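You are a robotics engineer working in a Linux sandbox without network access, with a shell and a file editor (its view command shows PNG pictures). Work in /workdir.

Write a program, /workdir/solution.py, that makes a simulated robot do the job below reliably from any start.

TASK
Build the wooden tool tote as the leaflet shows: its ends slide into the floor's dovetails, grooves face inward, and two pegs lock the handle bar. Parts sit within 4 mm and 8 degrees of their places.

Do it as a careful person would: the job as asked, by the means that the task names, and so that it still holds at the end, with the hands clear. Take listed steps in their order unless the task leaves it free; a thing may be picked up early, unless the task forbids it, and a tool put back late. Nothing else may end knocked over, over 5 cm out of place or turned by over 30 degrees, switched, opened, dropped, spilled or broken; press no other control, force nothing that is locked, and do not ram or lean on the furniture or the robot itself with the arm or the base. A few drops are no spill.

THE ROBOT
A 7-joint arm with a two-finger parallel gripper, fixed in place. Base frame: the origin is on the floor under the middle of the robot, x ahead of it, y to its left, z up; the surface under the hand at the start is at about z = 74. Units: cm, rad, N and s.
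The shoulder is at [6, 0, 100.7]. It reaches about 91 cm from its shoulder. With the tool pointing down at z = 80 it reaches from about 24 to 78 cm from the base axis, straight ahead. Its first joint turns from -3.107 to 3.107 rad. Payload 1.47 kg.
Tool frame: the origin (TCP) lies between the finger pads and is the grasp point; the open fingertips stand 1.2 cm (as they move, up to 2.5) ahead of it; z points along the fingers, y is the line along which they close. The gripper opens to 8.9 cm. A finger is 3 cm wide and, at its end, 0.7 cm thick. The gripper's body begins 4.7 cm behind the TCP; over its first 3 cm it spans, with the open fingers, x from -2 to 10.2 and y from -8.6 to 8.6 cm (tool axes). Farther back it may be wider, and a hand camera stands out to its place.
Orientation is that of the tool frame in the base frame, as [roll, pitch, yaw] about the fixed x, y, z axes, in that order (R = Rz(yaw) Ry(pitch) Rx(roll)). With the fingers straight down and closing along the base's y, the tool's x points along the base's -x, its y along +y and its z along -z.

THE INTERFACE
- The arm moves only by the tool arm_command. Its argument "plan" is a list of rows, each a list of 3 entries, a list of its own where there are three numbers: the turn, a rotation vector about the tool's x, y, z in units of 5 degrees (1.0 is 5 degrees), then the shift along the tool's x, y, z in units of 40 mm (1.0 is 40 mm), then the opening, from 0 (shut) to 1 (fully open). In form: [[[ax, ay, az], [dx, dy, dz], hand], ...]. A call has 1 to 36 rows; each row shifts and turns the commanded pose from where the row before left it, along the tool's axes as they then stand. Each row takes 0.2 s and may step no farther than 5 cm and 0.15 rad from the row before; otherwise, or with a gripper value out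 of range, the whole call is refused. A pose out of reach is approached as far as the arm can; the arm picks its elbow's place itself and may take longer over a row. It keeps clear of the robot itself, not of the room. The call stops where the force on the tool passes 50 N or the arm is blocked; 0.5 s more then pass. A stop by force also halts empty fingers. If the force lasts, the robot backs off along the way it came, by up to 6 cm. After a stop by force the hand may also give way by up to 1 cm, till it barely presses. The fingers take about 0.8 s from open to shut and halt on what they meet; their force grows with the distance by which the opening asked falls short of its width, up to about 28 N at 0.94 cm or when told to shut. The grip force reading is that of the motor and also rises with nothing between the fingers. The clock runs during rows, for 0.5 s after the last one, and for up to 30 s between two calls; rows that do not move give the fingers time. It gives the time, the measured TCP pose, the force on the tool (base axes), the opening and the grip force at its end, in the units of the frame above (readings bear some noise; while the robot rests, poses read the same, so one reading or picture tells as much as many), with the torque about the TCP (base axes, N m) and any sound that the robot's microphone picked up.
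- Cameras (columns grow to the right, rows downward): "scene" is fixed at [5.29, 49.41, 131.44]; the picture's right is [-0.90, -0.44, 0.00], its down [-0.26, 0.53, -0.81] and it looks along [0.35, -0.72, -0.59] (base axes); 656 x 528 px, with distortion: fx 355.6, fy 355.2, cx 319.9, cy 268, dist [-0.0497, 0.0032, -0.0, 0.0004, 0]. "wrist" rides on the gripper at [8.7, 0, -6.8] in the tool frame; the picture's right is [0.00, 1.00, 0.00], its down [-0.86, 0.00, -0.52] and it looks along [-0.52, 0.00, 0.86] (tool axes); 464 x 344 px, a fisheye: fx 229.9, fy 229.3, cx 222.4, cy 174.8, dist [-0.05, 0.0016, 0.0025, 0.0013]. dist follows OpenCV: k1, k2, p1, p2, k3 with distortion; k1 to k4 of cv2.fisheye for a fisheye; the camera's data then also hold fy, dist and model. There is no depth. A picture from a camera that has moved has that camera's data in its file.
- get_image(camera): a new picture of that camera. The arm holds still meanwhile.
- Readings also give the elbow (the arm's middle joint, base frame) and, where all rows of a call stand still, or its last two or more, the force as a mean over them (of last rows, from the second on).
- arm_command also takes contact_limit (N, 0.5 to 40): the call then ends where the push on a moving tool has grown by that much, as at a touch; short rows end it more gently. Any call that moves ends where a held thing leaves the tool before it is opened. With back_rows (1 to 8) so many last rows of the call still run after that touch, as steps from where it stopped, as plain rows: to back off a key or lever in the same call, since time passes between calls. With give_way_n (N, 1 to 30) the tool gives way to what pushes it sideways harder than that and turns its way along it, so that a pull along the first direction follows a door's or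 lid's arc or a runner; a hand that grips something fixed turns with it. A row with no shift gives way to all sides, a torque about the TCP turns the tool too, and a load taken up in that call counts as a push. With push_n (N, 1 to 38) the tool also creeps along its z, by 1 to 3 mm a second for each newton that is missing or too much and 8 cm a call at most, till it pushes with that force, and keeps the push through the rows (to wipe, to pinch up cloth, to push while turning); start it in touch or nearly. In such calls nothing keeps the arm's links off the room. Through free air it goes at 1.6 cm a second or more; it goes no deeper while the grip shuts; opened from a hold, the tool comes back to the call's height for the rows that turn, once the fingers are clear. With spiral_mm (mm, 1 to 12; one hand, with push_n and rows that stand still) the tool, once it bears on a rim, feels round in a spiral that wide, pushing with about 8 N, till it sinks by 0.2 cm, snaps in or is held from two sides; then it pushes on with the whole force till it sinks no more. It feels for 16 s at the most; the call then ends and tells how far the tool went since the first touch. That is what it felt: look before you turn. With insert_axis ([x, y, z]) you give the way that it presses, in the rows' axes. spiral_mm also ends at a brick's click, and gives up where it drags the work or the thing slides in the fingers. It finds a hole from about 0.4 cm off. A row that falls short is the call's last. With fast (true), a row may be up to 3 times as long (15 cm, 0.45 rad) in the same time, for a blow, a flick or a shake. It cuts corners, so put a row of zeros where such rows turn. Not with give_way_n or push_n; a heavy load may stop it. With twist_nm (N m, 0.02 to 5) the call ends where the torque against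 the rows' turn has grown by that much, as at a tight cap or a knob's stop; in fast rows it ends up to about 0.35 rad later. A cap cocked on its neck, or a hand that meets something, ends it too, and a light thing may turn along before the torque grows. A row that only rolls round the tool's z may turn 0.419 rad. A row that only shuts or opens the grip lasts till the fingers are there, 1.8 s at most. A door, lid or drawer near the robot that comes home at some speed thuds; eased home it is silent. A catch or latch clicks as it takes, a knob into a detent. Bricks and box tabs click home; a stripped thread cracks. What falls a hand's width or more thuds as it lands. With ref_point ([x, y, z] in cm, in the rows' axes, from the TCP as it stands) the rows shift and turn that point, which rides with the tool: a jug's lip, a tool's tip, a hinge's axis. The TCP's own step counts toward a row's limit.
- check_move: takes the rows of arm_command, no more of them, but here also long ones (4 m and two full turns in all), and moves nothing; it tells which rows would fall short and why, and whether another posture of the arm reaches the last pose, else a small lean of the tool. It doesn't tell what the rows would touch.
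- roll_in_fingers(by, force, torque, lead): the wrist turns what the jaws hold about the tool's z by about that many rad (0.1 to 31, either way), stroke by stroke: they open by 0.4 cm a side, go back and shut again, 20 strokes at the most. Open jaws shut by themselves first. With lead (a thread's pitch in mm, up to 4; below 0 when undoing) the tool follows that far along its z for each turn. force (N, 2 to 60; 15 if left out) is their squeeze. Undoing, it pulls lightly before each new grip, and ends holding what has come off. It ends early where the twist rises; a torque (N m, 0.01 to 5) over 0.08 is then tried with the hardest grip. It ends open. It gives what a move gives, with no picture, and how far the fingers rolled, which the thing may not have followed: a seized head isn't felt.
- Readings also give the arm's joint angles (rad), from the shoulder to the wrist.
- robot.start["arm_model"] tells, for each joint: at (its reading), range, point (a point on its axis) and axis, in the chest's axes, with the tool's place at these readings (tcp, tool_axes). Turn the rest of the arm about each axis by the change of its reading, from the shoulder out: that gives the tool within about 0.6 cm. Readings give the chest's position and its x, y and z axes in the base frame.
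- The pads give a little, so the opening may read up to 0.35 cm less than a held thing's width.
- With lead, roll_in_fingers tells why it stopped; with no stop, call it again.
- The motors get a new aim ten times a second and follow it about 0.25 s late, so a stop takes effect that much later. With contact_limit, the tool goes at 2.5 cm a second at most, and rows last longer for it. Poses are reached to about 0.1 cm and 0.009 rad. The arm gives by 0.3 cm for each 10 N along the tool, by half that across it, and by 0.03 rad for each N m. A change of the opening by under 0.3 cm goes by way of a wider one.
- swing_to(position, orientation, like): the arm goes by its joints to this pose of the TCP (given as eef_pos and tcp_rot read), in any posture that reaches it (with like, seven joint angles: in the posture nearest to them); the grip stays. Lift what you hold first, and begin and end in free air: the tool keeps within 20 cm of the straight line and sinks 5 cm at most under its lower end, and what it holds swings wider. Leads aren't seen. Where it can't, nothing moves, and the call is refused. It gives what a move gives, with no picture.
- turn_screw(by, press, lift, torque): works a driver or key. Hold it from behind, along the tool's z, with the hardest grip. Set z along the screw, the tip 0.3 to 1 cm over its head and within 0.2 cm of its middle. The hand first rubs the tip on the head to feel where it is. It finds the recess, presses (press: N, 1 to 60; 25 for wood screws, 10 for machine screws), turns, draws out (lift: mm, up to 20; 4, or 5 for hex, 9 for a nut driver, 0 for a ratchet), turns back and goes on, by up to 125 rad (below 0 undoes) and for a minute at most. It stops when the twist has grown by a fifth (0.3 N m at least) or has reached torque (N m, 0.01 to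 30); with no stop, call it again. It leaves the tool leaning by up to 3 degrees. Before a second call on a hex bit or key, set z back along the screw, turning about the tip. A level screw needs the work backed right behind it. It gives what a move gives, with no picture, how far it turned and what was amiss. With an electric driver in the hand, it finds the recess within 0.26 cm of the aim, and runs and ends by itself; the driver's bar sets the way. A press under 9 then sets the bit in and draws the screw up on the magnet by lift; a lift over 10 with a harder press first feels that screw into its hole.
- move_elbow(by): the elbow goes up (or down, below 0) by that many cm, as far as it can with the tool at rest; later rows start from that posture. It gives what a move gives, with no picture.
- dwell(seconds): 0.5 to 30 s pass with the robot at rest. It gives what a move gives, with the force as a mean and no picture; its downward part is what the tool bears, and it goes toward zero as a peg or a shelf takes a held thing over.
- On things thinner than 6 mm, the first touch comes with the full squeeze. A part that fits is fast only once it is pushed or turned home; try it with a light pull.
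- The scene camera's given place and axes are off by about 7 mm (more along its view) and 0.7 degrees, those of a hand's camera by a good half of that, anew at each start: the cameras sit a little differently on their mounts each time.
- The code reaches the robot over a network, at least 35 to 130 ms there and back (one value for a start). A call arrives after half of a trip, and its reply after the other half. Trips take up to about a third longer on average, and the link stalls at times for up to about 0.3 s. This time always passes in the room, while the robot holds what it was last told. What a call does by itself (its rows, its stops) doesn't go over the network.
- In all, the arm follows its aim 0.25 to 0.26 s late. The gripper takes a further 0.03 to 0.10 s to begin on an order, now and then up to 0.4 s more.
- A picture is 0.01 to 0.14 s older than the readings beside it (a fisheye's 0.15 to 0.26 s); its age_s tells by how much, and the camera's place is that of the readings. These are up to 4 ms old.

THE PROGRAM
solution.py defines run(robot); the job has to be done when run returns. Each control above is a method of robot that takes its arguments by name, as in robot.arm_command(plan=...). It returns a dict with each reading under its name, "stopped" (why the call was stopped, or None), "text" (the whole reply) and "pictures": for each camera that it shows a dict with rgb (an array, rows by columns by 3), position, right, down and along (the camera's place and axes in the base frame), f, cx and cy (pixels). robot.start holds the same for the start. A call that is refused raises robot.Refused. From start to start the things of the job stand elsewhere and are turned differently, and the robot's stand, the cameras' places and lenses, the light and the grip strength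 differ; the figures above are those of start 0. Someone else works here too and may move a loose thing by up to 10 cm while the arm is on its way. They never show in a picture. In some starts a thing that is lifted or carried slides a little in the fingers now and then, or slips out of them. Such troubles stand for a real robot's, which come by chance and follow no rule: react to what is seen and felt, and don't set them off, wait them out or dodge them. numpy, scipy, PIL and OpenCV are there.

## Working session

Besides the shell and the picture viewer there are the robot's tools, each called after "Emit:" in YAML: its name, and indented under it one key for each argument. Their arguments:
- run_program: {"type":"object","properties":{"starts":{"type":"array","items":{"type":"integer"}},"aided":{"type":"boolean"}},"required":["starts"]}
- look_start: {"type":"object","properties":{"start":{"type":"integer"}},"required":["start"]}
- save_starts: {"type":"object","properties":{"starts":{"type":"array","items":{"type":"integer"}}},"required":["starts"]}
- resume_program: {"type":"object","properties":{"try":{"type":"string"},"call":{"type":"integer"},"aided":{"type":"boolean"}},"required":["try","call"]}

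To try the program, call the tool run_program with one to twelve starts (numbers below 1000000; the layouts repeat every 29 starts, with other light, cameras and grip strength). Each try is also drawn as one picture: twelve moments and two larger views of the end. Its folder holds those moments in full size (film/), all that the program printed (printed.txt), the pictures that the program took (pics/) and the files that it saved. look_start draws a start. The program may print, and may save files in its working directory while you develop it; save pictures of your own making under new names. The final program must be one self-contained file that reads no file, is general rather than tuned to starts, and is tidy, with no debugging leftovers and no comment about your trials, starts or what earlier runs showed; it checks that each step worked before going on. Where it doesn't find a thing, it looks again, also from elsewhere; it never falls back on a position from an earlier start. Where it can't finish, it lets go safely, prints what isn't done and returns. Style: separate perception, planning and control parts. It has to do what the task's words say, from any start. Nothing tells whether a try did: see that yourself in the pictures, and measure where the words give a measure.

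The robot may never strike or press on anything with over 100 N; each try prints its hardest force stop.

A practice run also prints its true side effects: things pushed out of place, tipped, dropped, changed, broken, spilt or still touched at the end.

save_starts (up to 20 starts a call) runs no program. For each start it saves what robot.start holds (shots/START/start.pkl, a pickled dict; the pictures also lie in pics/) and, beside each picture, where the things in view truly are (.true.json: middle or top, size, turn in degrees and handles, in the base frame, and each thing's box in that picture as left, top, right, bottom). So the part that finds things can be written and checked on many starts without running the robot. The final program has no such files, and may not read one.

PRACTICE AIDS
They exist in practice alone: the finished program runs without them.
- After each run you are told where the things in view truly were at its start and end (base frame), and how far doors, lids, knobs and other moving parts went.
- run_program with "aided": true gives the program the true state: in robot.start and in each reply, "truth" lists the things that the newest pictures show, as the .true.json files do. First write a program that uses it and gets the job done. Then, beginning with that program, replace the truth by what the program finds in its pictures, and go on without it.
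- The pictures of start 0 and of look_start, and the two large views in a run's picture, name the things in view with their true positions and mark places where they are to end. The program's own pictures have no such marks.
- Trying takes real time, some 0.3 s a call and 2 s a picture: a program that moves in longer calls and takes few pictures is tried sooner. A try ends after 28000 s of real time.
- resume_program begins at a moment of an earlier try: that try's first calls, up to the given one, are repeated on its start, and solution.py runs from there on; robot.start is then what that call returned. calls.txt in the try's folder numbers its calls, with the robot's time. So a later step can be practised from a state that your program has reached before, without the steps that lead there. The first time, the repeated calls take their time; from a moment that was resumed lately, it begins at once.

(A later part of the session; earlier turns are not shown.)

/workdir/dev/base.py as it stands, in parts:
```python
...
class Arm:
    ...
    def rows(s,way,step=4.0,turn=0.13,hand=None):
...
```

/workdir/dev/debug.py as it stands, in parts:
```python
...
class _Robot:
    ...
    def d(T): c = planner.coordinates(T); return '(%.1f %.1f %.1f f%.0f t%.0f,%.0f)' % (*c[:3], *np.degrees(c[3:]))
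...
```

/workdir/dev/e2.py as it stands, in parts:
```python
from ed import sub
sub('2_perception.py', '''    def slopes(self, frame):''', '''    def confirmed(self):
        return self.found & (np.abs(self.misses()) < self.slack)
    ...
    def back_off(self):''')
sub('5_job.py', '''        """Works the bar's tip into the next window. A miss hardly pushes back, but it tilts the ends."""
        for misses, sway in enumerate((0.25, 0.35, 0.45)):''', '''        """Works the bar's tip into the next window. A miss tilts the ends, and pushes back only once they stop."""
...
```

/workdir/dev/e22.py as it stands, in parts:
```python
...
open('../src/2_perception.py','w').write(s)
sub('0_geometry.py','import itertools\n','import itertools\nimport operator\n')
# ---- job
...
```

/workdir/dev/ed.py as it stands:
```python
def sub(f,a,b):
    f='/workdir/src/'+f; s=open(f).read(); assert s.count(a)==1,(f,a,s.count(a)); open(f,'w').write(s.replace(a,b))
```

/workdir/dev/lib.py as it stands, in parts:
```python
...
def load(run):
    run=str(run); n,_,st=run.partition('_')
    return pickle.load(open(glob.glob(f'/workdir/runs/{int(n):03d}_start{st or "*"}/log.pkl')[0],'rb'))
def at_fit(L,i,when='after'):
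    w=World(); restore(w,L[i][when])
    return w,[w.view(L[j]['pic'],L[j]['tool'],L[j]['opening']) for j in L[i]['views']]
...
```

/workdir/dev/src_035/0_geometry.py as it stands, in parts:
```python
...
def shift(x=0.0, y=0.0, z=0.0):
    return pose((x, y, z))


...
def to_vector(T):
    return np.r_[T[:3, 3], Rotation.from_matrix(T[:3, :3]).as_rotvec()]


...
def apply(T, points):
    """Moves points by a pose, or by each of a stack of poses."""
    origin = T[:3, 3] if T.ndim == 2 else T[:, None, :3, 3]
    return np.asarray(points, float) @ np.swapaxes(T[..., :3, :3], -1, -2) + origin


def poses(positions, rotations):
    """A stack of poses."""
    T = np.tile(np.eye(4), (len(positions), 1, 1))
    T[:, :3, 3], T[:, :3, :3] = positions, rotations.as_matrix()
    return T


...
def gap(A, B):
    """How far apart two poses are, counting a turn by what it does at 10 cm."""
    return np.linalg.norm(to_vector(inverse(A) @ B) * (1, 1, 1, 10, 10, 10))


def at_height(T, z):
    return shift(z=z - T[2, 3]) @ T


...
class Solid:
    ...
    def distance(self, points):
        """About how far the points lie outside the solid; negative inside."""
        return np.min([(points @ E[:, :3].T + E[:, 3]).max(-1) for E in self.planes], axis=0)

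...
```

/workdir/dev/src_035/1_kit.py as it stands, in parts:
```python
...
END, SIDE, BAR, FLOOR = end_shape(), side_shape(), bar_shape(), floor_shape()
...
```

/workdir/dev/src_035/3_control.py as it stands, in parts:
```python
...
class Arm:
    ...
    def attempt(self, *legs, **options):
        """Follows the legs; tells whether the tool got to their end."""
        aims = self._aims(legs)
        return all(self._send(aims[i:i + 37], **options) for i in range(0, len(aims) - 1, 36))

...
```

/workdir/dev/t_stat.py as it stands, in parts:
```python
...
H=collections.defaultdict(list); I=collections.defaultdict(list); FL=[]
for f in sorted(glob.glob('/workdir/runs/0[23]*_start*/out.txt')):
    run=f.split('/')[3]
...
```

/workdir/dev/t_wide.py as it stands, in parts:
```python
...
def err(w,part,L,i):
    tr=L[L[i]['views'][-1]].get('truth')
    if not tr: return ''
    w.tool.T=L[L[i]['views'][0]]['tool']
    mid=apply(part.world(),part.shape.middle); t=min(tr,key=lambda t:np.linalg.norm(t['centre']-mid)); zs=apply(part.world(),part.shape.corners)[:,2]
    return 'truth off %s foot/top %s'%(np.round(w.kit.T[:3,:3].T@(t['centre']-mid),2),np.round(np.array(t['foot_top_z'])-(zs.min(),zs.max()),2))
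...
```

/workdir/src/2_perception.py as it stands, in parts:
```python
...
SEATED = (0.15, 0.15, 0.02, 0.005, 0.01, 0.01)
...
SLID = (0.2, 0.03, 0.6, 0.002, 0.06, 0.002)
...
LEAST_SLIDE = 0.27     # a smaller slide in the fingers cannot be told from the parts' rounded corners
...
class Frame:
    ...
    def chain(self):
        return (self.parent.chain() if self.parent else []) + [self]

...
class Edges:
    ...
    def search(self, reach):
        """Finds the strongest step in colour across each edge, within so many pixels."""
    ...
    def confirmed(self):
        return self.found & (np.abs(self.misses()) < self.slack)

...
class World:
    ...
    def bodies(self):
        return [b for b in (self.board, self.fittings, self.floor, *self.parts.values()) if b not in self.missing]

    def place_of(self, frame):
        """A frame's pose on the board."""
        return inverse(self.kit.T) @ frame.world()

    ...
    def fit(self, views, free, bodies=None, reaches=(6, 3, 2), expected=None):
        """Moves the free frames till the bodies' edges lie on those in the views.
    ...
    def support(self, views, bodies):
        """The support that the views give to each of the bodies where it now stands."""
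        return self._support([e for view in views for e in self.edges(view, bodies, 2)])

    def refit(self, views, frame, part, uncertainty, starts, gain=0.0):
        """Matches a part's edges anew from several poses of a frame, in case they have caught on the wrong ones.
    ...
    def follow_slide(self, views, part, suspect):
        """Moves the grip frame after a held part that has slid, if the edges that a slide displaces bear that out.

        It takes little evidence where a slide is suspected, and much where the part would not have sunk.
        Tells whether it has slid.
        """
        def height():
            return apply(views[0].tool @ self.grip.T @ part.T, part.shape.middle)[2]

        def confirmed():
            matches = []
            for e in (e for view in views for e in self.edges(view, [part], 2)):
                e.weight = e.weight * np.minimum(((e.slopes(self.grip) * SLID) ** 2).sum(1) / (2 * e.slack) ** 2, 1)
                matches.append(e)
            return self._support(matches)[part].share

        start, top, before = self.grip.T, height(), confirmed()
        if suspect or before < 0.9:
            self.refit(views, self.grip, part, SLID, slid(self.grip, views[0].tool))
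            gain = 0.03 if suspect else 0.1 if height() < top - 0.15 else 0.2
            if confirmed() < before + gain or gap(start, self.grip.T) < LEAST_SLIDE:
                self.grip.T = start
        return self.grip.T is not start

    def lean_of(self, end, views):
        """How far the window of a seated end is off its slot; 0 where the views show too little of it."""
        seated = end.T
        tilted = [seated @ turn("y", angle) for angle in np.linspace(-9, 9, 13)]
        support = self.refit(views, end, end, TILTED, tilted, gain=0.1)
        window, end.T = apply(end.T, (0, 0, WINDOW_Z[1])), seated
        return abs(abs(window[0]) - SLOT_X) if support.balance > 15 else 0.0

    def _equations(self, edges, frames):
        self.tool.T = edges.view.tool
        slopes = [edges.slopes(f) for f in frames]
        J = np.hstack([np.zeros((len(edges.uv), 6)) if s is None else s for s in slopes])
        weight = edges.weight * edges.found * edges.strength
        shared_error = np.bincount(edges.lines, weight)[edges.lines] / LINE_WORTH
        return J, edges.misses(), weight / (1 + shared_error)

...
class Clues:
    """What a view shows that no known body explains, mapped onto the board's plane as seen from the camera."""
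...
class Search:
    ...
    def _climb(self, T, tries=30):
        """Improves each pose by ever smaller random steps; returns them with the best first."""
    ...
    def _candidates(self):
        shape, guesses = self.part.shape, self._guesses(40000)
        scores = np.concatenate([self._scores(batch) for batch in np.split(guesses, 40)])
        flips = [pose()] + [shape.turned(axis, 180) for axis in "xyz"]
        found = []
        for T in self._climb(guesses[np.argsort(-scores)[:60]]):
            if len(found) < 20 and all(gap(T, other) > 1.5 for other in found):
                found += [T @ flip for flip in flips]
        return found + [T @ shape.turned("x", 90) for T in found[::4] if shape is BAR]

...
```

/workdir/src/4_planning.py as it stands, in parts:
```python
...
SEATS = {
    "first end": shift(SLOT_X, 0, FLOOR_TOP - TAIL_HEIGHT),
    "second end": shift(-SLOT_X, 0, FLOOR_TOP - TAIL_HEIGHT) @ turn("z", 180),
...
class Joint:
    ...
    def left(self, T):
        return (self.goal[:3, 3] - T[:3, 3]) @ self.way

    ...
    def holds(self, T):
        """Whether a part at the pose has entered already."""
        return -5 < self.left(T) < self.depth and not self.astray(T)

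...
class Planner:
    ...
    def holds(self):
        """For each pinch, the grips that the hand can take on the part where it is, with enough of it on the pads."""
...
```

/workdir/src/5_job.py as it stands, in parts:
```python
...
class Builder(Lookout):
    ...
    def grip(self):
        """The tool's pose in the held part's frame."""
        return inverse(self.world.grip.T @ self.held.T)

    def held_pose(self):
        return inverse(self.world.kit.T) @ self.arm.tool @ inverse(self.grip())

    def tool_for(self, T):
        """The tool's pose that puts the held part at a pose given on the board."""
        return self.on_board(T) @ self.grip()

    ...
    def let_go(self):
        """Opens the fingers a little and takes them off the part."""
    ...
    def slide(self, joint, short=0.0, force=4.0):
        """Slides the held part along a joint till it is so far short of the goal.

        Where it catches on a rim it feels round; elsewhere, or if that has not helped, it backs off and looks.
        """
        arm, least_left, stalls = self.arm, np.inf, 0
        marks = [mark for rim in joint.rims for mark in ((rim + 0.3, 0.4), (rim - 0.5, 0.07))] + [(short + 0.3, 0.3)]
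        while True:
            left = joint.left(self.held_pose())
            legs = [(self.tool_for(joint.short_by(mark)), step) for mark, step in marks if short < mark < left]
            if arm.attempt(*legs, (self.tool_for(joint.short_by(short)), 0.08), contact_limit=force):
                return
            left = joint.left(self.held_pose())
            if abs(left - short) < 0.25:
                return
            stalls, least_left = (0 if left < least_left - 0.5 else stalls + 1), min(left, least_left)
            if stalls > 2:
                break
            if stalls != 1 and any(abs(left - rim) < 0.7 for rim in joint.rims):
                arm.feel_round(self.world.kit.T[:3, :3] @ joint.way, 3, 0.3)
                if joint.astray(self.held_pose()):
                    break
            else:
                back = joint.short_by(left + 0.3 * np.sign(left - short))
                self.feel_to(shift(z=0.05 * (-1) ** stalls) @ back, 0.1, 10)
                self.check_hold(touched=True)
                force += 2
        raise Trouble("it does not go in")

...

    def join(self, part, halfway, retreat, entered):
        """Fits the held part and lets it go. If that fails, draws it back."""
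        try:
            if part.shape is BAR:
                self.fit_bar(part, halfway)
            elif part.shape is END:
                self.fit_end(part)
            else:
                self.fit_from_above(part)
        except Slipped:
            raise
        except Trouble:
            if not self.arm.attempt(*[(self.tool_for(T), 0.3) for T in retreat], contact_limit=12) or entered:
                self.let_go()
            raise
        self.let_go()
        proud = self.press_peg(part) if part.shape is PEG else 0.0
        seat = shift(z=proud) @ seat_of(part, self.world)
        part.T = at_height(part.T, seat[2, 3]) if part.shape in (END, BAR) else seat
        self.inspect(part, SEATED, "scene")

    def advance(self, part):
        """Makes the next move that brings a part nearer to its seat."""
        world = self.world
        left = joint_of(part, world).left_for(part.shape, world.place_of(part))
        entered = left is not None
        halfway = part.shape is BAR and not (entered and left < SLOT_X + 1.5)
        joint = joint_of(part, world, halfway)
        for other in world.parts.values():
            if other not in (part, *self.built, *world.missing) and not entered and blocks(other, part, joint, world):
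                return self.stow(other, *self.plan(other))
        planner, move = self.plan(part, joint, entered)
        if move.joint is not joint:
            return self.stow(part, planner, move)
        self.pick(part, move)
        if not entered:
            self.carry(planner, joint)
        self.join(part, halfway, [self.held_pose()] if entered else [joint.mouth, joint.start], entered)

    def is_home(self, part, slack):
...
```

View /workdir/dev/sheet.png

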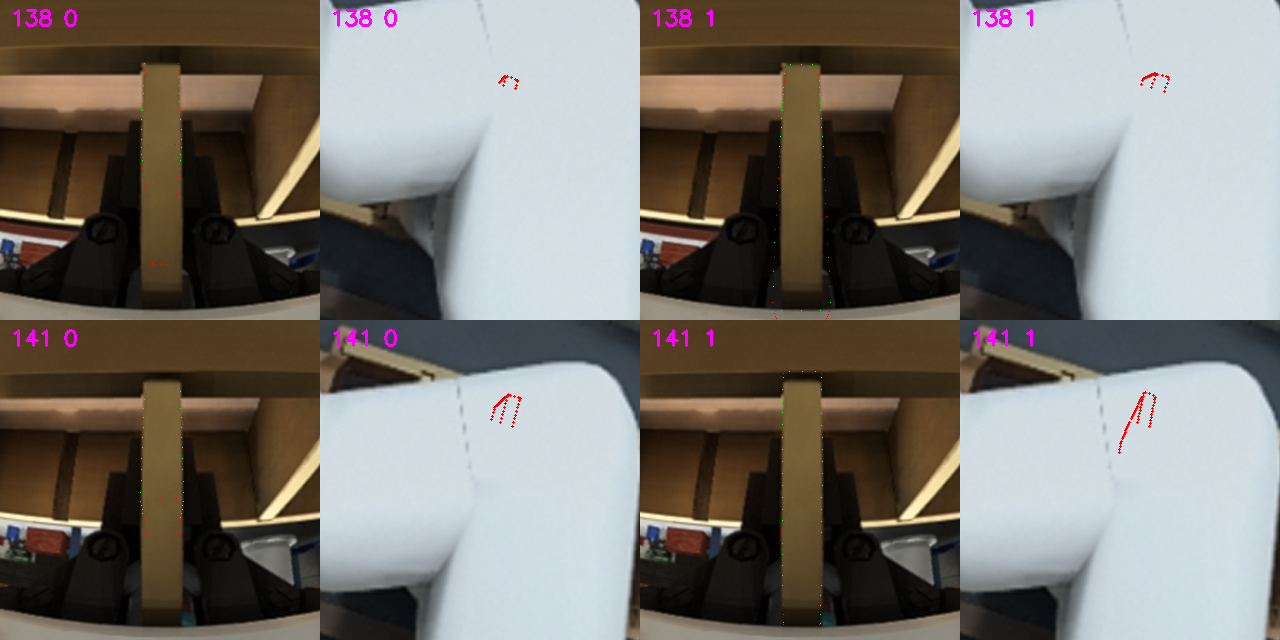

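```bash
cd /workdir/dev; cat > t_top.py <<'E'
from lib import *
import re,sys,os
def one(run,L,i,name):
    w,V=at_fit(L,i); p=w.parts[name]; T0=p.T
    res=[]
    for rise in (0,0.9):
        best=None
        for dy in (0,-0.5,0.5):
            for reaches in ((8,4,2,2),(3,2)):
                p.T=shift(0,dy,rise)@T0; s=w.fit(V,{p:SEATED},[p],reaches)[p]
                if best is None or s.balance>best[0].balance: best=(s,p.T)
        res.append(best)
    return [(round(float(s.share),2),round(s.balance),round(T[1,3],2)) for s,T in res]
for run,i,n in (('36_27',39,'first end'),('36_4',42,'first end'),('36_4',53,'first end')):
    print(run,i,one(run,load(run),i,n))
out=[]
for f in sorted(glob.glob('/workdir/runs/0[23]*_start*/out.txt')):
    run=f.split('/')[3]
    if not 26<=int(run[:3])<=30 or not os.path.exists(f.replace('out.txt','log.pkl')): continue
    T=open(f).read().split('\n'); L=None
    for k,l in enumerate(T):
        m=re.search(r'fit#(\d+) inspect kit\[[^]]*\] ((?:first|second) end) ',l)
        if m and 'let_go<join' in T[k-1]:
            L=L or pickle.load(open(f.replace('out.txt','log.pkl'),'rb'))
            r=one(run,L,int(m[1]),m[2]); out.append((r[1][1]-r[0][1],run,m[1],r))
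out.sort(reverse=True); print(len(out)); [print(o) for o in out[:6]]
E
timeout 570 python3 t_top.py
```

```text
36_27 39 [(0.72, 25, np.float64(-0.95)), (0.89, 92, np.float64(-0.93))]
36_4 42 [(0.88, 102, np.float64(-1.09)), (0.94, 140, np.float64(-0.95))]
36_4 53 [(0.87, 102, np.float64(-0.09)), (0.96, 142, np.float64(-0.04))]
127
(47, '026_start109', '30', [(0.8, 49, np.float64(0.14)), (0.91, 96, np.float64(0.2))])
(43, '026_start108', '30', [(0.79, 50, np.float64(0.37)), (0.88, 93, np.float64(0.13))])
(17, '030_start186', '51', [(0.89, 61, np.float64(-0.05)), (0.94, 78, np.float64(0.08))])
(10, '028_start133', '100', [(0.89, 64, np.float64(-0.05)), (0.92, 74, np.float64(0.03))])
(9, '028_start133', '40', [(0.9, 67, np.float64(0.08)), (0.93, 76, np.float64(0.13))])
(7, '030_start194', '48', [(0.9, 66, np.float64(0.08)), (0.92, 73, np.float64(0.16))])
```

```bash
cd /workdir/dev; python3 - <<'E'
from ed import sub
sub('2_perception.py','''            if confirmed() < before + gain or gap(start, self.grip.T) < LEAST_SLIDE:
                self.grip.T = start
        return self.grip.T is not start
''','''            if confirmed() < before + gain or gap(start, self.grip.T) < LEAST_SLIDE:
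                self.grip.T = start
        if part.shape in (END, SIDE) and self.support(views, [part])[part].share < 0.75:
            self.refit(views, self.grip, part, SLID, self._likely_grips(views, part), gain=0.12)
        return self.grip.T is not start

    def _likely_grips(self, views, part):
        """Of all the poses of the grip frame that keep the part between the pads, those that best suit the views."""
        self.missing.add(part)
        clues = [Clues(self, view) for view in views]
        self.missing.discard(part)
        x, z, angle = np.mgrid[-5:5.1:0.3, -5:5.1:0.3, -0.7:0.71:0.05].reshape(3, -1)
        turns = Rotation.from_rotvec(np.outer(angle, (0, 1, 0)))
        grips = poses(turns.apply(np.c_[x, 0 * x, z]), turns) @ self.grip.T
        grips = grips[part.shape.distance(apply(np.linalg.inv(grips @ part.T), [(0, 0, 1)])[:, 0]) < 1]
        places, surface = self.place_of(self.tool) @ grips @ part.T, part.shape.surface(100)
        scores = [sum(c.scores(batch, part.shape, surface) for c in clues) for batch in np.array_split(places, 20)]
        return distinct(grips[np.argsort(-np.concatenate(scores))[:300]], 0.7)[:25]
''')
sub('2_perception.py','''        found = []
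        for T in self._climb(guesses[np.argsort(-scores)[:60]]):
            if len(found) < 20 and all(gap(T, other) > 1.5 for other in found):
                found += [T @ flip for flip in flips]
''','''        found = []
        for T in self._climb(guesses[np.argsort(-scores)[:60]]):
            if len(found) < 20 and all(gap(T, other) > 1.5 for other in found):
                found += [T @ flip for flip in flips]
''')
sub('0_geometry.py','''def at_height(T, z):''','''def distinct(stack, apart):
    """The poses, without those that lie near an earlier one."""
    kept = []
    for T in stack:
        if all(gap(T, other) > apart for other in kept):
            kept.append(T)
    return kept


def at_height(T, z):''')
sub('5_job.py','''            if stalls > 2:
                break
''','''            if stalls > 2 or force > 8.5:
                break
''')
sub('5_job.py','''    def join(self, part, halfway, retreat, entered):
        """Fits the held part and lets it go. If that fails, draws it back."""
        try:
''','''    def join(self, part, joint, halfway, entered):
        """Fits the held part and lets it go. If that fails, draws it back; but a jammed end would lift the floor."""
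        retreat = [self.held_pose()] if entered else [joint.mouth, joint.start]
        try:
''')
sub('5_job.py','''            if not self.arm.attempt(*[(self.tool_for(T), 0.3) for T in retreat], contact_limit=12) or entered:
                self.let_go()
''','''            place = self.held_pose()
            jammed = part.shape is END and joint.holds(place) and joint.left(place) < joint.depth - 3
            if jammed or not self.arm.attempt(*[(self.tool_for(T), 0.3) for T in retreat], contact_limit=12) or entered:
                self.let_go()
''')
sub('5_job.py','''        self.join(part, halfway, [self.held_pose()] if entered else [joint.mouth, joint.start], entered)
''','''        self.join(part, joint, halfway, entered)
''')
E
awk 'length>120{print FILENAME": "FNR}' ../src/*.py
cat > t_wide3.py <<'E'
from t_wide import *
for a in sys.argv[1:]:
    run,ids=a.split(':'); L=load(run)
    for i in map(int,ids.split(',')):
        w,V=at_fit(L,i); p=[p for p in w.parts.values() if p.parent is w.grip][0]
        w.tool.T=V[0].tool; s0=w.support(V,[p])[p]; t=time.time(); r=w.follow_slide(V,p,False); s=w.support(V,[p])[p]
        print(run,i,p.name,r,'%.2f %.0f -> %.2f %.0f'%(*s0,*s),np.round(to_vector(w.grip.T),2),err(w,p,L,i)[:34],'%.1fs'%(time.time()-t))
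E
python3 t_wide3.py 36_27:25,28 36_4:25,28,58 29_163:51 26_109:25
```

```text
36_27 25 first end True 0.39 -104 -> 0.96 103 [-3.22 -0.01  3.98  0.    0.27 -0.  ] truth off [-0.07 -0.06  0.04] foot 6.8s
36_27 28 first end True 0.55 -34 -> 0.93 97 [-3.2  -0.01  4.02 -0.    0.27 -0.  ] truth off [-0.06 -0.05  0.04] foot 6.8s
36_4 25 first end True 0.49 -73 -> 0.95 91 [-2.54 -0.02  3.62 -0.    0.2   0.  ] truth off [ 0.04 -0.04  0.25] foot 6.6s
36_4 28 first end True 0.69 13 -> 0.94 96 [-2.65 -0.04  3.96 -0.    0.2   0.  ] truth off [0.06 0.02 0.5 ] foot/to 6.6s
36_4 58 second end True 0.57 -32 -> 0.92 76 [-2.38  0.01  3.77 -0.    0.22  0.  ] truth off [0.09 0.05 0.41] foot/to 6.5s
29_163 51 first side True 0.64 -7 -> 0.93 103 [-0.21  0.    0.96 -0.   -0.01 -0.  ]  3.1s
26_109 25 first end False 0.78 56 -> 0.78 56 [ 0.04 -0.02  0.07 -0.   -0.    0.  ]  2.8s
```

```bash
cd /workdir/dev; cat > t_floor.py <<'E'
from lib import *
import re,sys,os
def look(L,i):
    w,V=at_fit(L,i); tote=[b for b in w.bodies() if w.floor in b.chain()]
    def bal(): s=w.support(V,tote); return sum(s[b].balance for b in tote), s[w.floor].share
    b0=bal(); T0=w.floor.T
    w.fit(V,{w.floor:(0.5,0.5,0.3,0.03,0.015,0.015)},tote,(10,6,4,2,2)); b1=bal()
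    return b0,b1,to_vector(w.floor.T),gap(T0,w.floor.T)
for run in sys.argv[1:]:
    L=load(run); n,_,st=run.partition('_'); T=open(f'/workdir/runs/{int(n):03d}_start{st}/out.txt').read().split('\n'); rows=[]
    for l in T:
        m=re.search(r'fit#(\d+) (\w+) .*floor s([\d.]+) fit s',l)
        if m and m[2] in('inspect','check_hold','take_stock','review','fit_end') and float(m[3])<0.7:
            b0,b1,v,g=look(L,int(m[1])); rows.append((int(m[1]),m[2],round(b0[0]),round(b1[0]),round(b0[1],2),round(b1[1],2),round(g,2),np.round(v*(1,1,1,100,100,100),1).tolist()))
    print(run,len(rows))
    for r in (rows[:14] if run in('36_20','30_193') else sorted(rows,key=lambda r:r[2]-r[3])[:2]): print('  ',*r)
E
timeout 560 python3 t_floor.py 36_20 30_193 26_109 26_108 30_191 29_162 28_128 29_137 26_102 26_103 | cut -c1-150
```

```text
36_20 83
   80 inspect 31 27 0.45 0.23 0.31 [-0.2, -0.0, -0.2, -0.8, -0.3, -0.6]
   114 inspect -60 135 0.49 0.98 0.65 [0.0, -0.3, 0.5, -3.3, -0.3, 1.2]
   117 check_hold -43 194 0.52 0.87 0.65 [0.0, -0.3, 0.4, -3.9, -1.3, 0.9]
   120 check_hold -12 150 0.56 0.77 0.39 [0.0, -0.3, 0.2, -2.0, -0.4, 0.8]
   123 check_hold -31 137 0.52 0.76 0.39 [0.0, -0.3, 0.2, -2.4, -0.8, 0.7]
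   126 check_hold 26 209 0.61 0.86 0.27 [-0.0, -0.2, 0.1, 1.3, 1.0, 1.0]
   129 check_hold -30 177 0.46 0.81 0.37 [-0.1, -0.3, 0.1, 0.9, 0.8, 2.2]
   132 check_hold -35 193 0.42 0.83 0.39 [-0.1, -0.3, 0.1, 0.6, 0.9, 2.3]
   135 check_hold 19 128 0.45 0.73 0.43 [-0.1, -0.3, 0.1, 0.6, 1.1, 2.5]
   138 check_hold 20 181 0.44 0.83 0.44 [-0.1, -0.3, 0.2, 0.5, 1.1, 2.5]
   140 fit_end -93 119 0.3 0.84 0.47 [-0.1, -0.3, 0.2, -0.6, 1.1, 2.4]
   143 inspect 97 236 0.49 0.92 0.42 [-0.2, -0.2, 0.2, 0.2, 1.4, 1.8]
   145 inspect 9 26 0.72 0.82 0.13 [-0.1, -0.1, 0.0, 0.1, 0.0, 0.4]
   155 check_hold -98 5 0.32 0.79 0.42 [-0.1, -0.3, 0.1, -2.2, 0.8, 1.2]
30_193 21
   137 take_stock -2053 -2132 0.27 0.2 0.81 [-0.2, 0.6, 0.5, 0.9, 0.4, 0.4]
   142 take_stock -3709 -3557 0.2 0.3 0.97 [-0.0, 0.7, 0.8, 1.4, 0.7, 0.3]
   147 take_stock -5950 -5939 0.18 0.26 0.86 [-0.1, 0.6, 0.7, 0.4, 1.6, -1.1]
   152 take_stock -2142 -1940 0.34 0.19 0.44 [-0.0, 0.4, 0.3, -0.6, -0.6, -0.9]
   157 take_stock -3656 -3735 0.26 0.1 1.95 [-0.1, 1.5, 0.8, 10.3, -1.0, -0.5]
   162 take_stock -5871 -6369 0.19 0.24 0.99 [-0.0, 0.8, 0.7, 1.5, 1.8, 0.0]
   167 take_stock -1920 -2098 0.38 0.08 1.71 [-0.1, 1.6, 0.1, 8.1, 1.5, 0.4]
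   172 take_stock -4022 -3834 0.2 0.25 0.91 [-0.0, 0.9, 0.1, 6.4, -0.1, -0.4]
   177 take_stock -6225 -6445 0.19 0.09 0.75 [-0.2, 0.6, -0.1, 4.3, 3.3, -0.1]
   182 take_stock -2105 -2156 0.34 0.23 1.03 [0.0, 0.7, 0.1, 7.5, 0.1, -2.4]
   187 take_stock -3682 -3818 0.25 0.26 1.05 [-0.0, 0.8, 0.3, 7.0, -0.2, -0.3]
   192 take_stock -6102 -6471 0.19 0.09 0.88 [-0.2, 0.6, -0.1, 5.7, 3.2, -0.8]
   197 take_stock -2066 -2244 0.37 0.15 1.0 [-0.1, 0.7, -0.2, 6.1, 1.5, -2.5]
   202 take_stock -3726 -4114 0.3 0.12 0.89 [-0.1, 0.6, -0.1, 5.4, 1.9, -1.8]
26_109 0
26_108 0
30_191 4
   138 check_hold 408 414 0.56 0.56 0.01 [-0.0, -0.0, -0.0, 0.0, -0.0, 0.2]
   144 check_hold 524 528 0.62 0.62 0.01 [-0.0, 0.0, -0.0, -0.0, -0.0, 0.1]
29_162 5
   141 check_hold 309 321 0.46 0.66 0.03 [0.1, 0.0, -0.0, 0.1, -0.1, 0.2]
   125 check_hold 96 95 0.67 0.61 0.02 [-0.0, -0.0, 0.0, 0.0, 0.0, -0.4]
28_128 7
   148 check_hold 417 434 0.69 0.93 0.03 [0.1, 0.0, -0.0, 0.1, -0.1, 0.2]
   151 inspect 417 432 0.5 0.66 0.03 [0.0, 0.0, -0.0, 0.0, -0.1, 0.2]
29_137 1
   128 inspect 689 680 0.54 0.5 0.01 [-0.0, 0.0, -0.0, 0.0, 0.1, 0.2]
26_102 4
   97 check_hold 205 212 0.79 0.85 0.09 [0.0, 0.1, -0.1, 0.4, -0.2, 0.0]
   120 inspect 311 318 0.8 0.85 0.03 [-0.0, 0.0, -0.0, 0.3, -0.0, -0.1]
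26_103 1
   153 inspect 545 546 0.59 0.58 0.01 [0.0, 0.0, 0.0, -0.1, -0.0, 0.1]
```

```bash
cd /workdir; wc -l src/*.py; cat dev/mk.sh; ls dev | head -80; ls runs | tail -8
```

```text
   226 src/0_geometry.py
   123 src/1_kit.py
   592 src/2_perception.py
   135 src/3_control.py
   488 src/4_planning.py
   564 src/5_job.py
  2128 total
#!/bin/bash
cd /workdir
if [ "$1" = final ]; then cat src/[0-9]*.py > solution.py; else cat src/[0-9]*.py dev/debug.py $@ > solution.py; fi
python3 -m pyflakes solution.py 2>/dev/null; python3 -c "import ast;ast.parse(open('solution.py').read())"
5_job_v3.py
base.py
cal0.py
cal1.pkl
cal1.py
debug.py
dims.pkl
dims.py
drops.py
e1.py
e2.py
e22.py
e22b.py
e23.py
e27.py
e28.py
e30.py
ed.py
exp1.py
exp2.py
exp3.py
fall.py
fall_eval.py
fall_plot.py
fall_plot2.py
falls.pkl
falls_res.pkl
geo.py
layouts.py
layouts.txt
lg.sh
lib.py
mk.sh
rect.py
s3a.pkl
s3b.pkl
scenes0.png
scenes1.png
scenes2.png
sheet.png
sheet.py
show.py
src_019
src_020
src_021
src_023
src_026
src_027
src_029
src_030
src_035
src_v2
t_acc.py
t_alias.py
t_bar10.py
t_bar10b.py
t_barstat.py
t_bias.py
t_cal.py
t_clear.py
t_cmp.py
t_coarse.py
t_drag.py
t_e.py
t_err.py
t_film.py
t_final.py
t_fit.py
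t_flat.py
t_floor.py
t_hand.py
t_hand2.py
t_hold.py
t_holds.py
t_holds2.py
t_leaf.py
t_lean.py
t_len.py
t_margin.py
t_miss.py
035_start8
035_start9
036_start10
036_start2
036_start20
036_start27
036_start4
036_start6
```

```bash
cd /workdir; sed -n 1,420p src/5_job.py
```

```text
# ======================================================================================
# The job
# ======================================================================================

class Lookout:
    """Takes the empty hand about and keeps the world's model true to the pictures."""

    def __init__(self, robot):
        self.arm, self.world = Arm(robot), World()
        self.built = set()
        self.trails = {}

    def on_board(self, T):
        return self.world.kit.T @ T

    def aim(self):
        """The pose that the tool was told to hold, on the board."""
        return inverse(self.world.kit.T) @ self.arm.aim

    def hover(self, goal):
        """Takes the empty hand over everything to a pose given on the board."""
        way = Planner(self.world).overpass(self.aim(), goal, round(self.arm.opening))
        self.arm.move(*[(self.on_board(T), 3.5) for T in way + [goal]])
        self.arm.trim()

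    def look(self, *cameras):
        return [self.world.view(self.arm.picture(camera), self.arm.tool, self.arm.opening) for camera in cameras]

    def look_from(self, spots):
        """Wrist pictures from those of the tool poses that the arm reaches."""
        views = []
        for spot in spots:
            way = Planner(self.world).overpass(self.aim(), spot, round(self.arm.opening))
            if self.arm.reaches([self.on_board(T) for T in way + [spot]]):
                self.hover(spot)
                views += self.look("wrist")
        return views

    def match(self, views, free, reaches=(8, 4, 2, 2)):
        """Matches the board, the tote and the given frames with new pictures."""
        world = self.world
        loose = {world.kit: NUDGED, world.floor: IN_STOPS, **{part: IN_PLAY for part in self.built}, **free}
        if not all(view.fisheye for view in views):
            loose[world.scene_camera] = STEADY
        support = world.fit(views, loose, reaches=reaches, expected={world.floor: pose()})
        world.tool.T = self.arm.tool
        return support

    def inspect(self, part, uncertainty, *cameras):
        """Sees exactly where a part is, from where the hand is."""
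        views, expected = self.look("wrist", *cameras), part.T
        share = self.match(views, {part: uncertainty})[part].share
        if max(share, self.world.refit(views, part, part, uncertainty, [expected] + lengthwise(part)).share) < 0.55:
            self.lose(part)
            raise Trouble("it is not where it should be")

    def lose(self, part, trail=None):
        self.trails[part] = trail or [self.world.place_of(part)]
        self.world.missing.add(part)

    def find_board(self):
        """Places the board roughly; where the pictures do not show it, looks from elsewhere."""
        world, arm = self.world, self.arm
        views = self.look("scene")
        arm.move((at_height(arm.aim, max(arm.aim[2, 3], lookout(0)[2, 3] - 5)), 3))
        for azimuth in (20, -30, 70, None):
            score, world.kit.T = world.guess_kit(views)
            if score > 0.3:
                world.fit(views, {world.kit: (2, 2, 1, 0.001, 0.001, 0.04)}, reaches=(10, 6, 3))
                first = at_height(self.on_board(SURVEY_POSES[0]), arm.aim[2, 3])
                arm.swing(first, ready_joints(first))
                if self.survey():
                    return
            if azimuth is not None:
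                arm.swing(lookout(azimuth), ready_joints(lookout(azimuth)))
                views = self.look("wrist", "scene")
        raise Trouble("the board is not to be seen")

    def survey(self):
        """Goes over the board to place it exactly and learn how the cameras sit; tells whether it is there."""
        world, arm = self.world, self.arm
        free = {world.kit: (2, 2, 1, 0.002, 0.002, 0.04), world.wrist_camera: (0.5, 0.5, 0.5, 0.01, 0.01, 0.01)}
        expected = {world.kit: shift(*world.kit.T[:3, 3]) @ turn("z", heading(world.kit.T)),
                    world.wrist_camera: CAMERA_MOUNT, world.floor: pose()}
        views = []
        for spot in SURVEY_POSES:
            arm.move(*[(self.on_board(spot), 3.5)] * 3)
            views += self.look("wrist")
            support = world.fit(views, free, reaches=(14, 8, 4) if len(views) == 1 else (8, 4), expected=expected)
            if support[world.floor].share < 0.4:
                return False
            arm.prepare_opening(3)
        free.update({part: resting(part.T) for part in world.parts.values()})
        free[world.floor] = IN_STOPS
        for _ in range(2):
            world.fit(views, free, reaches=(3, 2), expected=expected)
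            world.learn_spread(views)
        scene = self.look("scene")
        for reaches in ((10, 6, 3, 2), (2,)):
            world.fit(scene, {world.scene_camera: (1, 1, 1, 0.015, 0.015, 0.015)}, reaches=reaches)
            world.learn_spread(scene)
        self.account_for_parts(views)
        return True

    def find_missing(self, views):
        world = self.world
        for part in world.parts.values():
            if part in world.missing:
                racks = [joint.goal for joint in rack_joints(part.shape, world.room(part))]
                Search(world, part, views, self.trails[part]).run([self.trails[part][-1], seat_of(part, world)] + racks)

    def account_for_parts(self, views):
        """Searches the views for the missing parts, which may hide others, and then for those that they deny."""
        self.find_missing(views)
        support = self.world.support(views, self.world.bodies())
        denied = [part for part in self.world.parts.values()
                  if part not in self.built and support[part].share < 0.6 and support[part].balance < -10]
        for part in denied:
            self.lose(part)
        if denied:
            self.find_missing(views)

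    def take_stock(self, wanted):
        """Looks over the board, from ever more places, till the wanted part is accounted for."""
        world, views = self.world, []
        near = self.trails[wanted][-1] if wanted in world.missing else world.place_of(wanted)
        for spots in search_poses(apply(near, wanted.shape.middle)):
            views += self.look_from(spots)
            if not views:
                continue
            loose = {part: resting(world.place_of(part)) for part in world.parts.values()
                     if part not in self.built and part not in world.missing}
            if self.match(views, loose)[world.fittings].share < 0.4:
                world.kit.T = world.guess_kit(views)[1]
                self.match(views, {world.kit: (2, 2, 0.1, 0.002, 0.002, 0.04), **loose}, (14, 8, 4, 2))
            self.account_for_parts(views)
            if wanted not in world.missing:
                return
        raise Trouble("it is not to be found")


class Builder(Lookout):
    """Moves the parts into their joints, checks each and tries again where a step fails."""
    ROUNDS = 10

    def __init__(self, robot):
        super().__init__(robot)
        self.held, self.slides = None, 0

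    # ---- holding

    def grip(self):
        """The tool's pose in the held part's frame."""
        return inverse(self.world.grip.T @ self.held.T)

    def held_pose(self):
        return inverse(self.world.kit.T) @ self.arm.tool @ inverse(self.grip())

    def tool_for(self, T):
        """The tool's pose that puts the held part at a pose given on the board."""
        return self.on_board(T) @ self.grip()

    def feel_to(self, T, step, force):
        return self.arm.attempt((self.tool_for(T), step), contact_limit=force)

    def ease_home(self, T, way):
        """Takes the held part the last bit to a pose, and makes up for what the arm lags along a direction."""
        self.feel_to(T, 0.05, 8)
        for _ in range(3):
            short = (T[:3, 3] - self.held_pose()[:3, 3]) @ way
            if 0.04 < abs(short) < 0.4:
                self.arm.attempt((self.on_board(shift(*(short * way)) @ self.aim()), 0.05), contact_limit=6)

    def check_hold(self, touched=False):
        """Sees how the tote stands and whether the held part has slid in the fingers; returns the views."""
        world, views = self.world, self.look("wrist", "scene")
        self.match(views, {world.grip: HELD_FAST}, (4, 3, 2))
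        self.slides += world.follow_slide(views, self.held, touched or self.slides > 0)
        self.arm.trim()
        return views

    def approach(self, part, move, opening):
        """Takes the hand to the start of a move and sees that the part is still there."""
        part.T = part.T @ move.naming
        planned = self.world.place_of(part)
        self.arm.prepare_opening(opening)
        self.hover(shift(*move.run_up) @ planned @ move.grip)
        self.inspect(part, resting(planned))
        if gap(planned, self.world.place_of(part)) > 1.5:
            raise Trouble("it has been moved")

    def push(self, part, move):
        """Sets the shut fingertips behind a part, pushes it along and sees where it has got to."""
        world, arm = self.world, self.arm
        self.approach(part, move, 0)
        arm.attempt((self.on_board(world.place_of(part) @ move.grip), 0.3), contact_limit=3)
        arm.attempt((at_height(self.on_board(move.joint.goal @ move.grip), arm.aim[2, 3]), 0.3), contact_limit=6)
        arm.back_off()
        arm.move(*[(shift(z=3) @ arm.aim, 0.6)] * 2)
        self.lose(part, [world.place_of(part), move.joint.goal])
        self.take_stock(part)

    def pick(self, part, move):
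        world, arm = self.world, self.arm
        self.approach(part, move, move.width + FINGER_PLAY)
        outside, near, goal = (self.on_board(shift(*back) @ world.place_of(part) @ move.grip)
                               for back in (move.run_up, 0.4 * unit(move.run_up), (0, 0, 0)))
        arm.attempt((outside, 1), (near, 0.5), (goal, 0.1), contact_limit=5)
        if gap(arm.tool, goal) > 0.5 or not arm.grip(move.width):
            arm.set_opening(move.width + FINGER_PLAY)
            arm.move((outside, 0.8))
            raise Trouble("the fingers did not get hold of it")
        off = to_vector(inverse(arm.tool) @ goal) * (1, 0, 1, 0, 1, 0)
        world.grip.T, part.T, part.parent = from_vector(off), inverse(move.grip), world.grip
        world.tool.T, self.held, self.slides = arm.tool, part, 0

    def carry(self, planner, joint):
        """Lifts the held part clear and takes it to the start of a joint. After a touch it looks and goes higher."""
        arm = self.arm
        for sag in SAG + np.arange(3):
            load = planner.load(self.grip(), round(arm.opening, 1), sag)
            top = planner.clear_above(self.aim(), load)
            way = [self.on_board(T) for T in [top] + planner.route(top, joint.start @ self.grip(), load)]
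            if (arm.attempt((shift(z=0.4) @ arm.aim, 0.2), (way[0], 0.5), contact_limit=8)
                    and arm.attempt(*[(T, 1) for T in way], contact_limit=4)):
                arm.attempt(*arm.easing(self.tool_for(joint.start), step=0.4), contact_limit=4)
                return
            arm.back_off()
            self.check_hold(touched=True)
        raise Trouble("it catches on something")

    def let_go(self):
        """Opens the fingers a little and takes them off the part."""
        world, arm, part = self.world, self.arm, self.held
        grip, width = self.grip(), round(arm.opening, 1)
        part.T, part.parent, self.held = self.held_pose(), world.kit, None
        run_up = Planner(world, part).run_up(part.T, grip, width)
        away = self.on_board(shift(*(-5 * DOWN if run_up is None else run_up)) @ self.aim())
        arm.prepare_opening(width + FINGER_PLAY)
        arm.move((arm.aim, 1), *[(away, 1.2)] * 3)
        arm.trim()

    def put_away(self):
        """Frees the hand after a step has failed."""
        world, arm, part = self.world, self.arm, self.held
        if arm.opening < 0.3:
            self.lose(part, [inverse(world.kit.T) @ T @ inverse(self.grip()) for T in arm.trail])
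            part.T, part.parent, self.held = self.trails[part][-1], world.kit, None
            return
        planner = Planner(world, part)
        joints = [joint for joint in rack_joints(part.shape, planner.room)
                  if planner.hand_fits(joint.poses_from(joint.depth) @ self.grip(), round(arm.opening, 1)).all()]
        try:
            if not joints:
                raise Trouble("no rack can take it")
            joint = min(joints, key=lambda joint: gap(self.tool_for(joint.goal), arm.aim))
            self.carry(planner, joint)
            self.check_hold(touched=True)
            self.slide(joint)
        except Trouble:
            if arm.opening < 0.3:
                raise
            height = apply(self.held_pose(), part.shape.corners)[:, 2].min()
            arm.attempt((shift(z=-height) @ arm.aim, 0.4), contact_limit=3)
        self.let_go()
        self.lose(part)

    # ---- joining

    def slide(self, joint, short=0.0, force=4.0):
        """Slides the held part along a joint till it is so far short of the goal.

        Where it catches on a rim it feels round; elsewhere, or if that has not helped, it backs off and looks.
        """
        arm, least_left, stalls = self.arm, np.inf, 0
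        marks = [mark for rim in joint.rims for mark in ((rim + 0.3, 0.4), (rim - 0.5, 0.07))] + [(short + 0.3, 0.3)]
        while True:
            left = joint.left(self.held_pose())
            legs = [(self.tool_for(joint.short_by(mark)), step) for mark, step in marks if short < mark < left]
            if arm.attempt(*legs, (self.tool_for(joint.short_by(short)), 0.08), contact_limit=force):
                return
            left = joint.left(self.held_pose())
            if abs(left - short) < 0.25:
                return
            stalls, least_left = (0 if left < least_left - 0.5 else stalls + 1), min(left, least_left)
            if stalls > 2 or force > 8.5:
                break
            if stalls != 1 and any(abs(left - rim) < 0.7 for rim in joint.rims):
                arm.feel_round(self.world.kit.T[:3, :3] @ joint.way, 3, 0.3)
                if joint.astray(self.held_pose()):
                    break
            else:
                back = joint.short_by(left + 0.3 * np.sign(left - short))
                self.feel_to(shift(z=0.05 * (-1) ** stalls) @ back, 0.1, 10)
                self.check_hold(touched=True)
                force += 2
        raise Trouble("it does not go in")

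    def line_up(self, part, short=None):
        """Looks, sets the held part in line with its joint and returns that. After a slide it looks again."""
        for _ in range(3):
            slides = self.slides
            self.check_hold()
            joint = joint_of(part, self.world)
            goal = joint.short_by(joint.left(self.held_pose()) if short is None else short)
            self.arm.attempt(*self.arm.easing(self.tool_for(goal), step=0.4), contact_limit=4)
            if self.slides == slides:
                break
        return joint

    def fit_end(self, part):
        joint = self.line_up(part)
        if joint.left(self.held_pose()) > 1:
            self.slide(joint, 0.4, 5)
            self.match(self.look("wrist"), {self.world.grip: (0.1, 0.03, 0.05, 0.002, 0.005, 0.002)})
            self.arm.trim()
        self.ease_home(joint_of(part, self.world).goal, joint.way)

    def fit_from_above(self, part):
        joint = joint_of(part, self.world)
        for rim, short in zip(joint.rims, [rim + 0.8 for rim in joint.rims[1:]] + [0]):
            if joint.left(self.held_pose()) > rim:
                joint = self.line_up(part, rim + 0.7)
            if joint.left(self.held_pose()) > short:
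                self.slide(joint, short)

    def wiggle(self, joint, start, end, rows, sway, heave):
        """Moves the bar along and sways it, so that an end that it has tilted can fall back upright."""
        k = np.arange(1, rows + 1)
        fade = np.minimum((rows - k) / 8, 1)
        path = np.c_[np.interp(k, (0, rows - 8), (start, end)), sway * fade * np.sin(k * np.pi / 4),
                     heave * fade * np.sin(k * np.pi / 14)]
        legs = [(self.tool_for(joint.goal @ shift(*p)), 1) for p in path]
        return self.arm.attempt(*legs, contact_limit=7) or self.feel_to(joint.short_by(end), 0.1, 6)

    def ends_upright(self, touched=False):
        """Whether both ends' windows stand over their slots."""
        views = self.check_hold(touched)
        return all(self.world.lean_of(self.world.parts[name], views) < 0.35 for name in ENDS)

    def enter_window(self, part, halfway):
        """Works the bar's tip into the next window. A miss tilts the ends, and pushes back only once they stop."""
        for misses, (sway, heave) in enumerate(((0.25, 0.125), (0.35, 0.35), (0.45, 0.5))):
            joint = joint_of(part, self.world, halfway)
            rim = joint.rims[-1]
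            self.arm.move(*self.arm.easing(self.tool_for(joint.short_by(rim + 0.8)), step=0.5), contact_limit=6)
            self.ends_upright(touched=misses > 0)
            joint = joint_of(part, self.world, halfway)
            self.feel_to(joint.short_by(rim - 0.1), 0.1, 4)
            if (self.wiggle(joint, rim - 0.1, rim - 1.0, 36, sway, heave)
                    and self.arm.resistance(self.world.kit.T[:3, :3] @ joint.way) < 2.6 and self.ends_upright()):
                return
        raise Trouble("it does not go into the window")

    def fit_bar(self, part, halfway):
        joint = joint_of(part, self.world, halfway)
        if joint.left(self.held_pose()) > joint.rims[-1] - 0.5:
            self.enter_window(part, halfway)
            joint = joint_of(part, self.world, halfway)
        left = joint.left(self.held_pose())
        if left > 4:
            self.arm.move((self.tool_for(joint.short_by(1)), 0.5), contact_limit=6)
            left = 1
        if not (self.wiggle(joint, left, 0, 72 if left > 1.5 else 24, 0.15, 0.05) and self.ends_upright()):
            raise Trouble("it drags the ends along")
        goal = shift(z=-0.08) @ joint_of(part, self.world, halfway).goal
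        centred = shift(z=0.07) @ self.world.floor.T @ SEATS[part.name]
        self.ease_home(goal if halfway else between(goal, centred, 0.5), joint.way)

    def press_peg(self, part):
        """Presses a peg down with the fingertips, which also tells whether it is home."""
        arm, home = self.arm, self.on_board(press_pose(seat_of(part, self.world)))
        above = shift(z=3) @ home
        arm.prepare_opening(0)
        arm.move(*[(above, 1)] * 4)
        for force in (8, 18):
            arm.attempt((shift(z=-0.7) @ home, 0.15), contact_limit=force)
            proud = arm.tool[2, 3] - home[2, 3]
            if proud < 0.35:
                break
        arm.prepare_opening(3)
        arm.move(*[(above, 1)] * 3)
        if proud < -0.45:
            self.lose(part)
            raise Trouble("it is not in its hole")
        return proud if proud > 0.35 else 0.0

    # ---- deciding

    def first_in_reach(self, planner, moves, straight):
        for move in itertools.islice(moves, 60):
            way = planner.outline(move, self.aim(), straight)
            if way and self.arm.reaches([self.on_board(T) for T in way]):
                return move
        return None

    def choose(self, planner, joints, exact_only, entered=False):
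        """The easiest move into one of the joints that the arm reaches, or None."""
        return self.first_in_reach(planner, planner.moves(joints, exact_only, entered), entered)

    def choose_rack(self, planner):
        """The easiest move into another rack, if need be with the part on end; or None."""
        shape = planner.part.shape
        for on_end in (False, True):
            racks = [rack for rack in rack_joints(shape, planner.room, on_end)
                     if rack.left_for(shape, planner.place) is None]
            move = self.choose(planner, racks, False)
            if move:
                return move
        return None

    def choose_detour(self, planner):
        """A move that lays the part down where it can be gripped for a rack; or None."""
        for joint in lying_joints(planner.part.shape, planner.room):
            move = self.choose(planner, [joint], False)
            if move and self.choose_rack(planner.supposing(joint.goal)):
                return move
        return None
```

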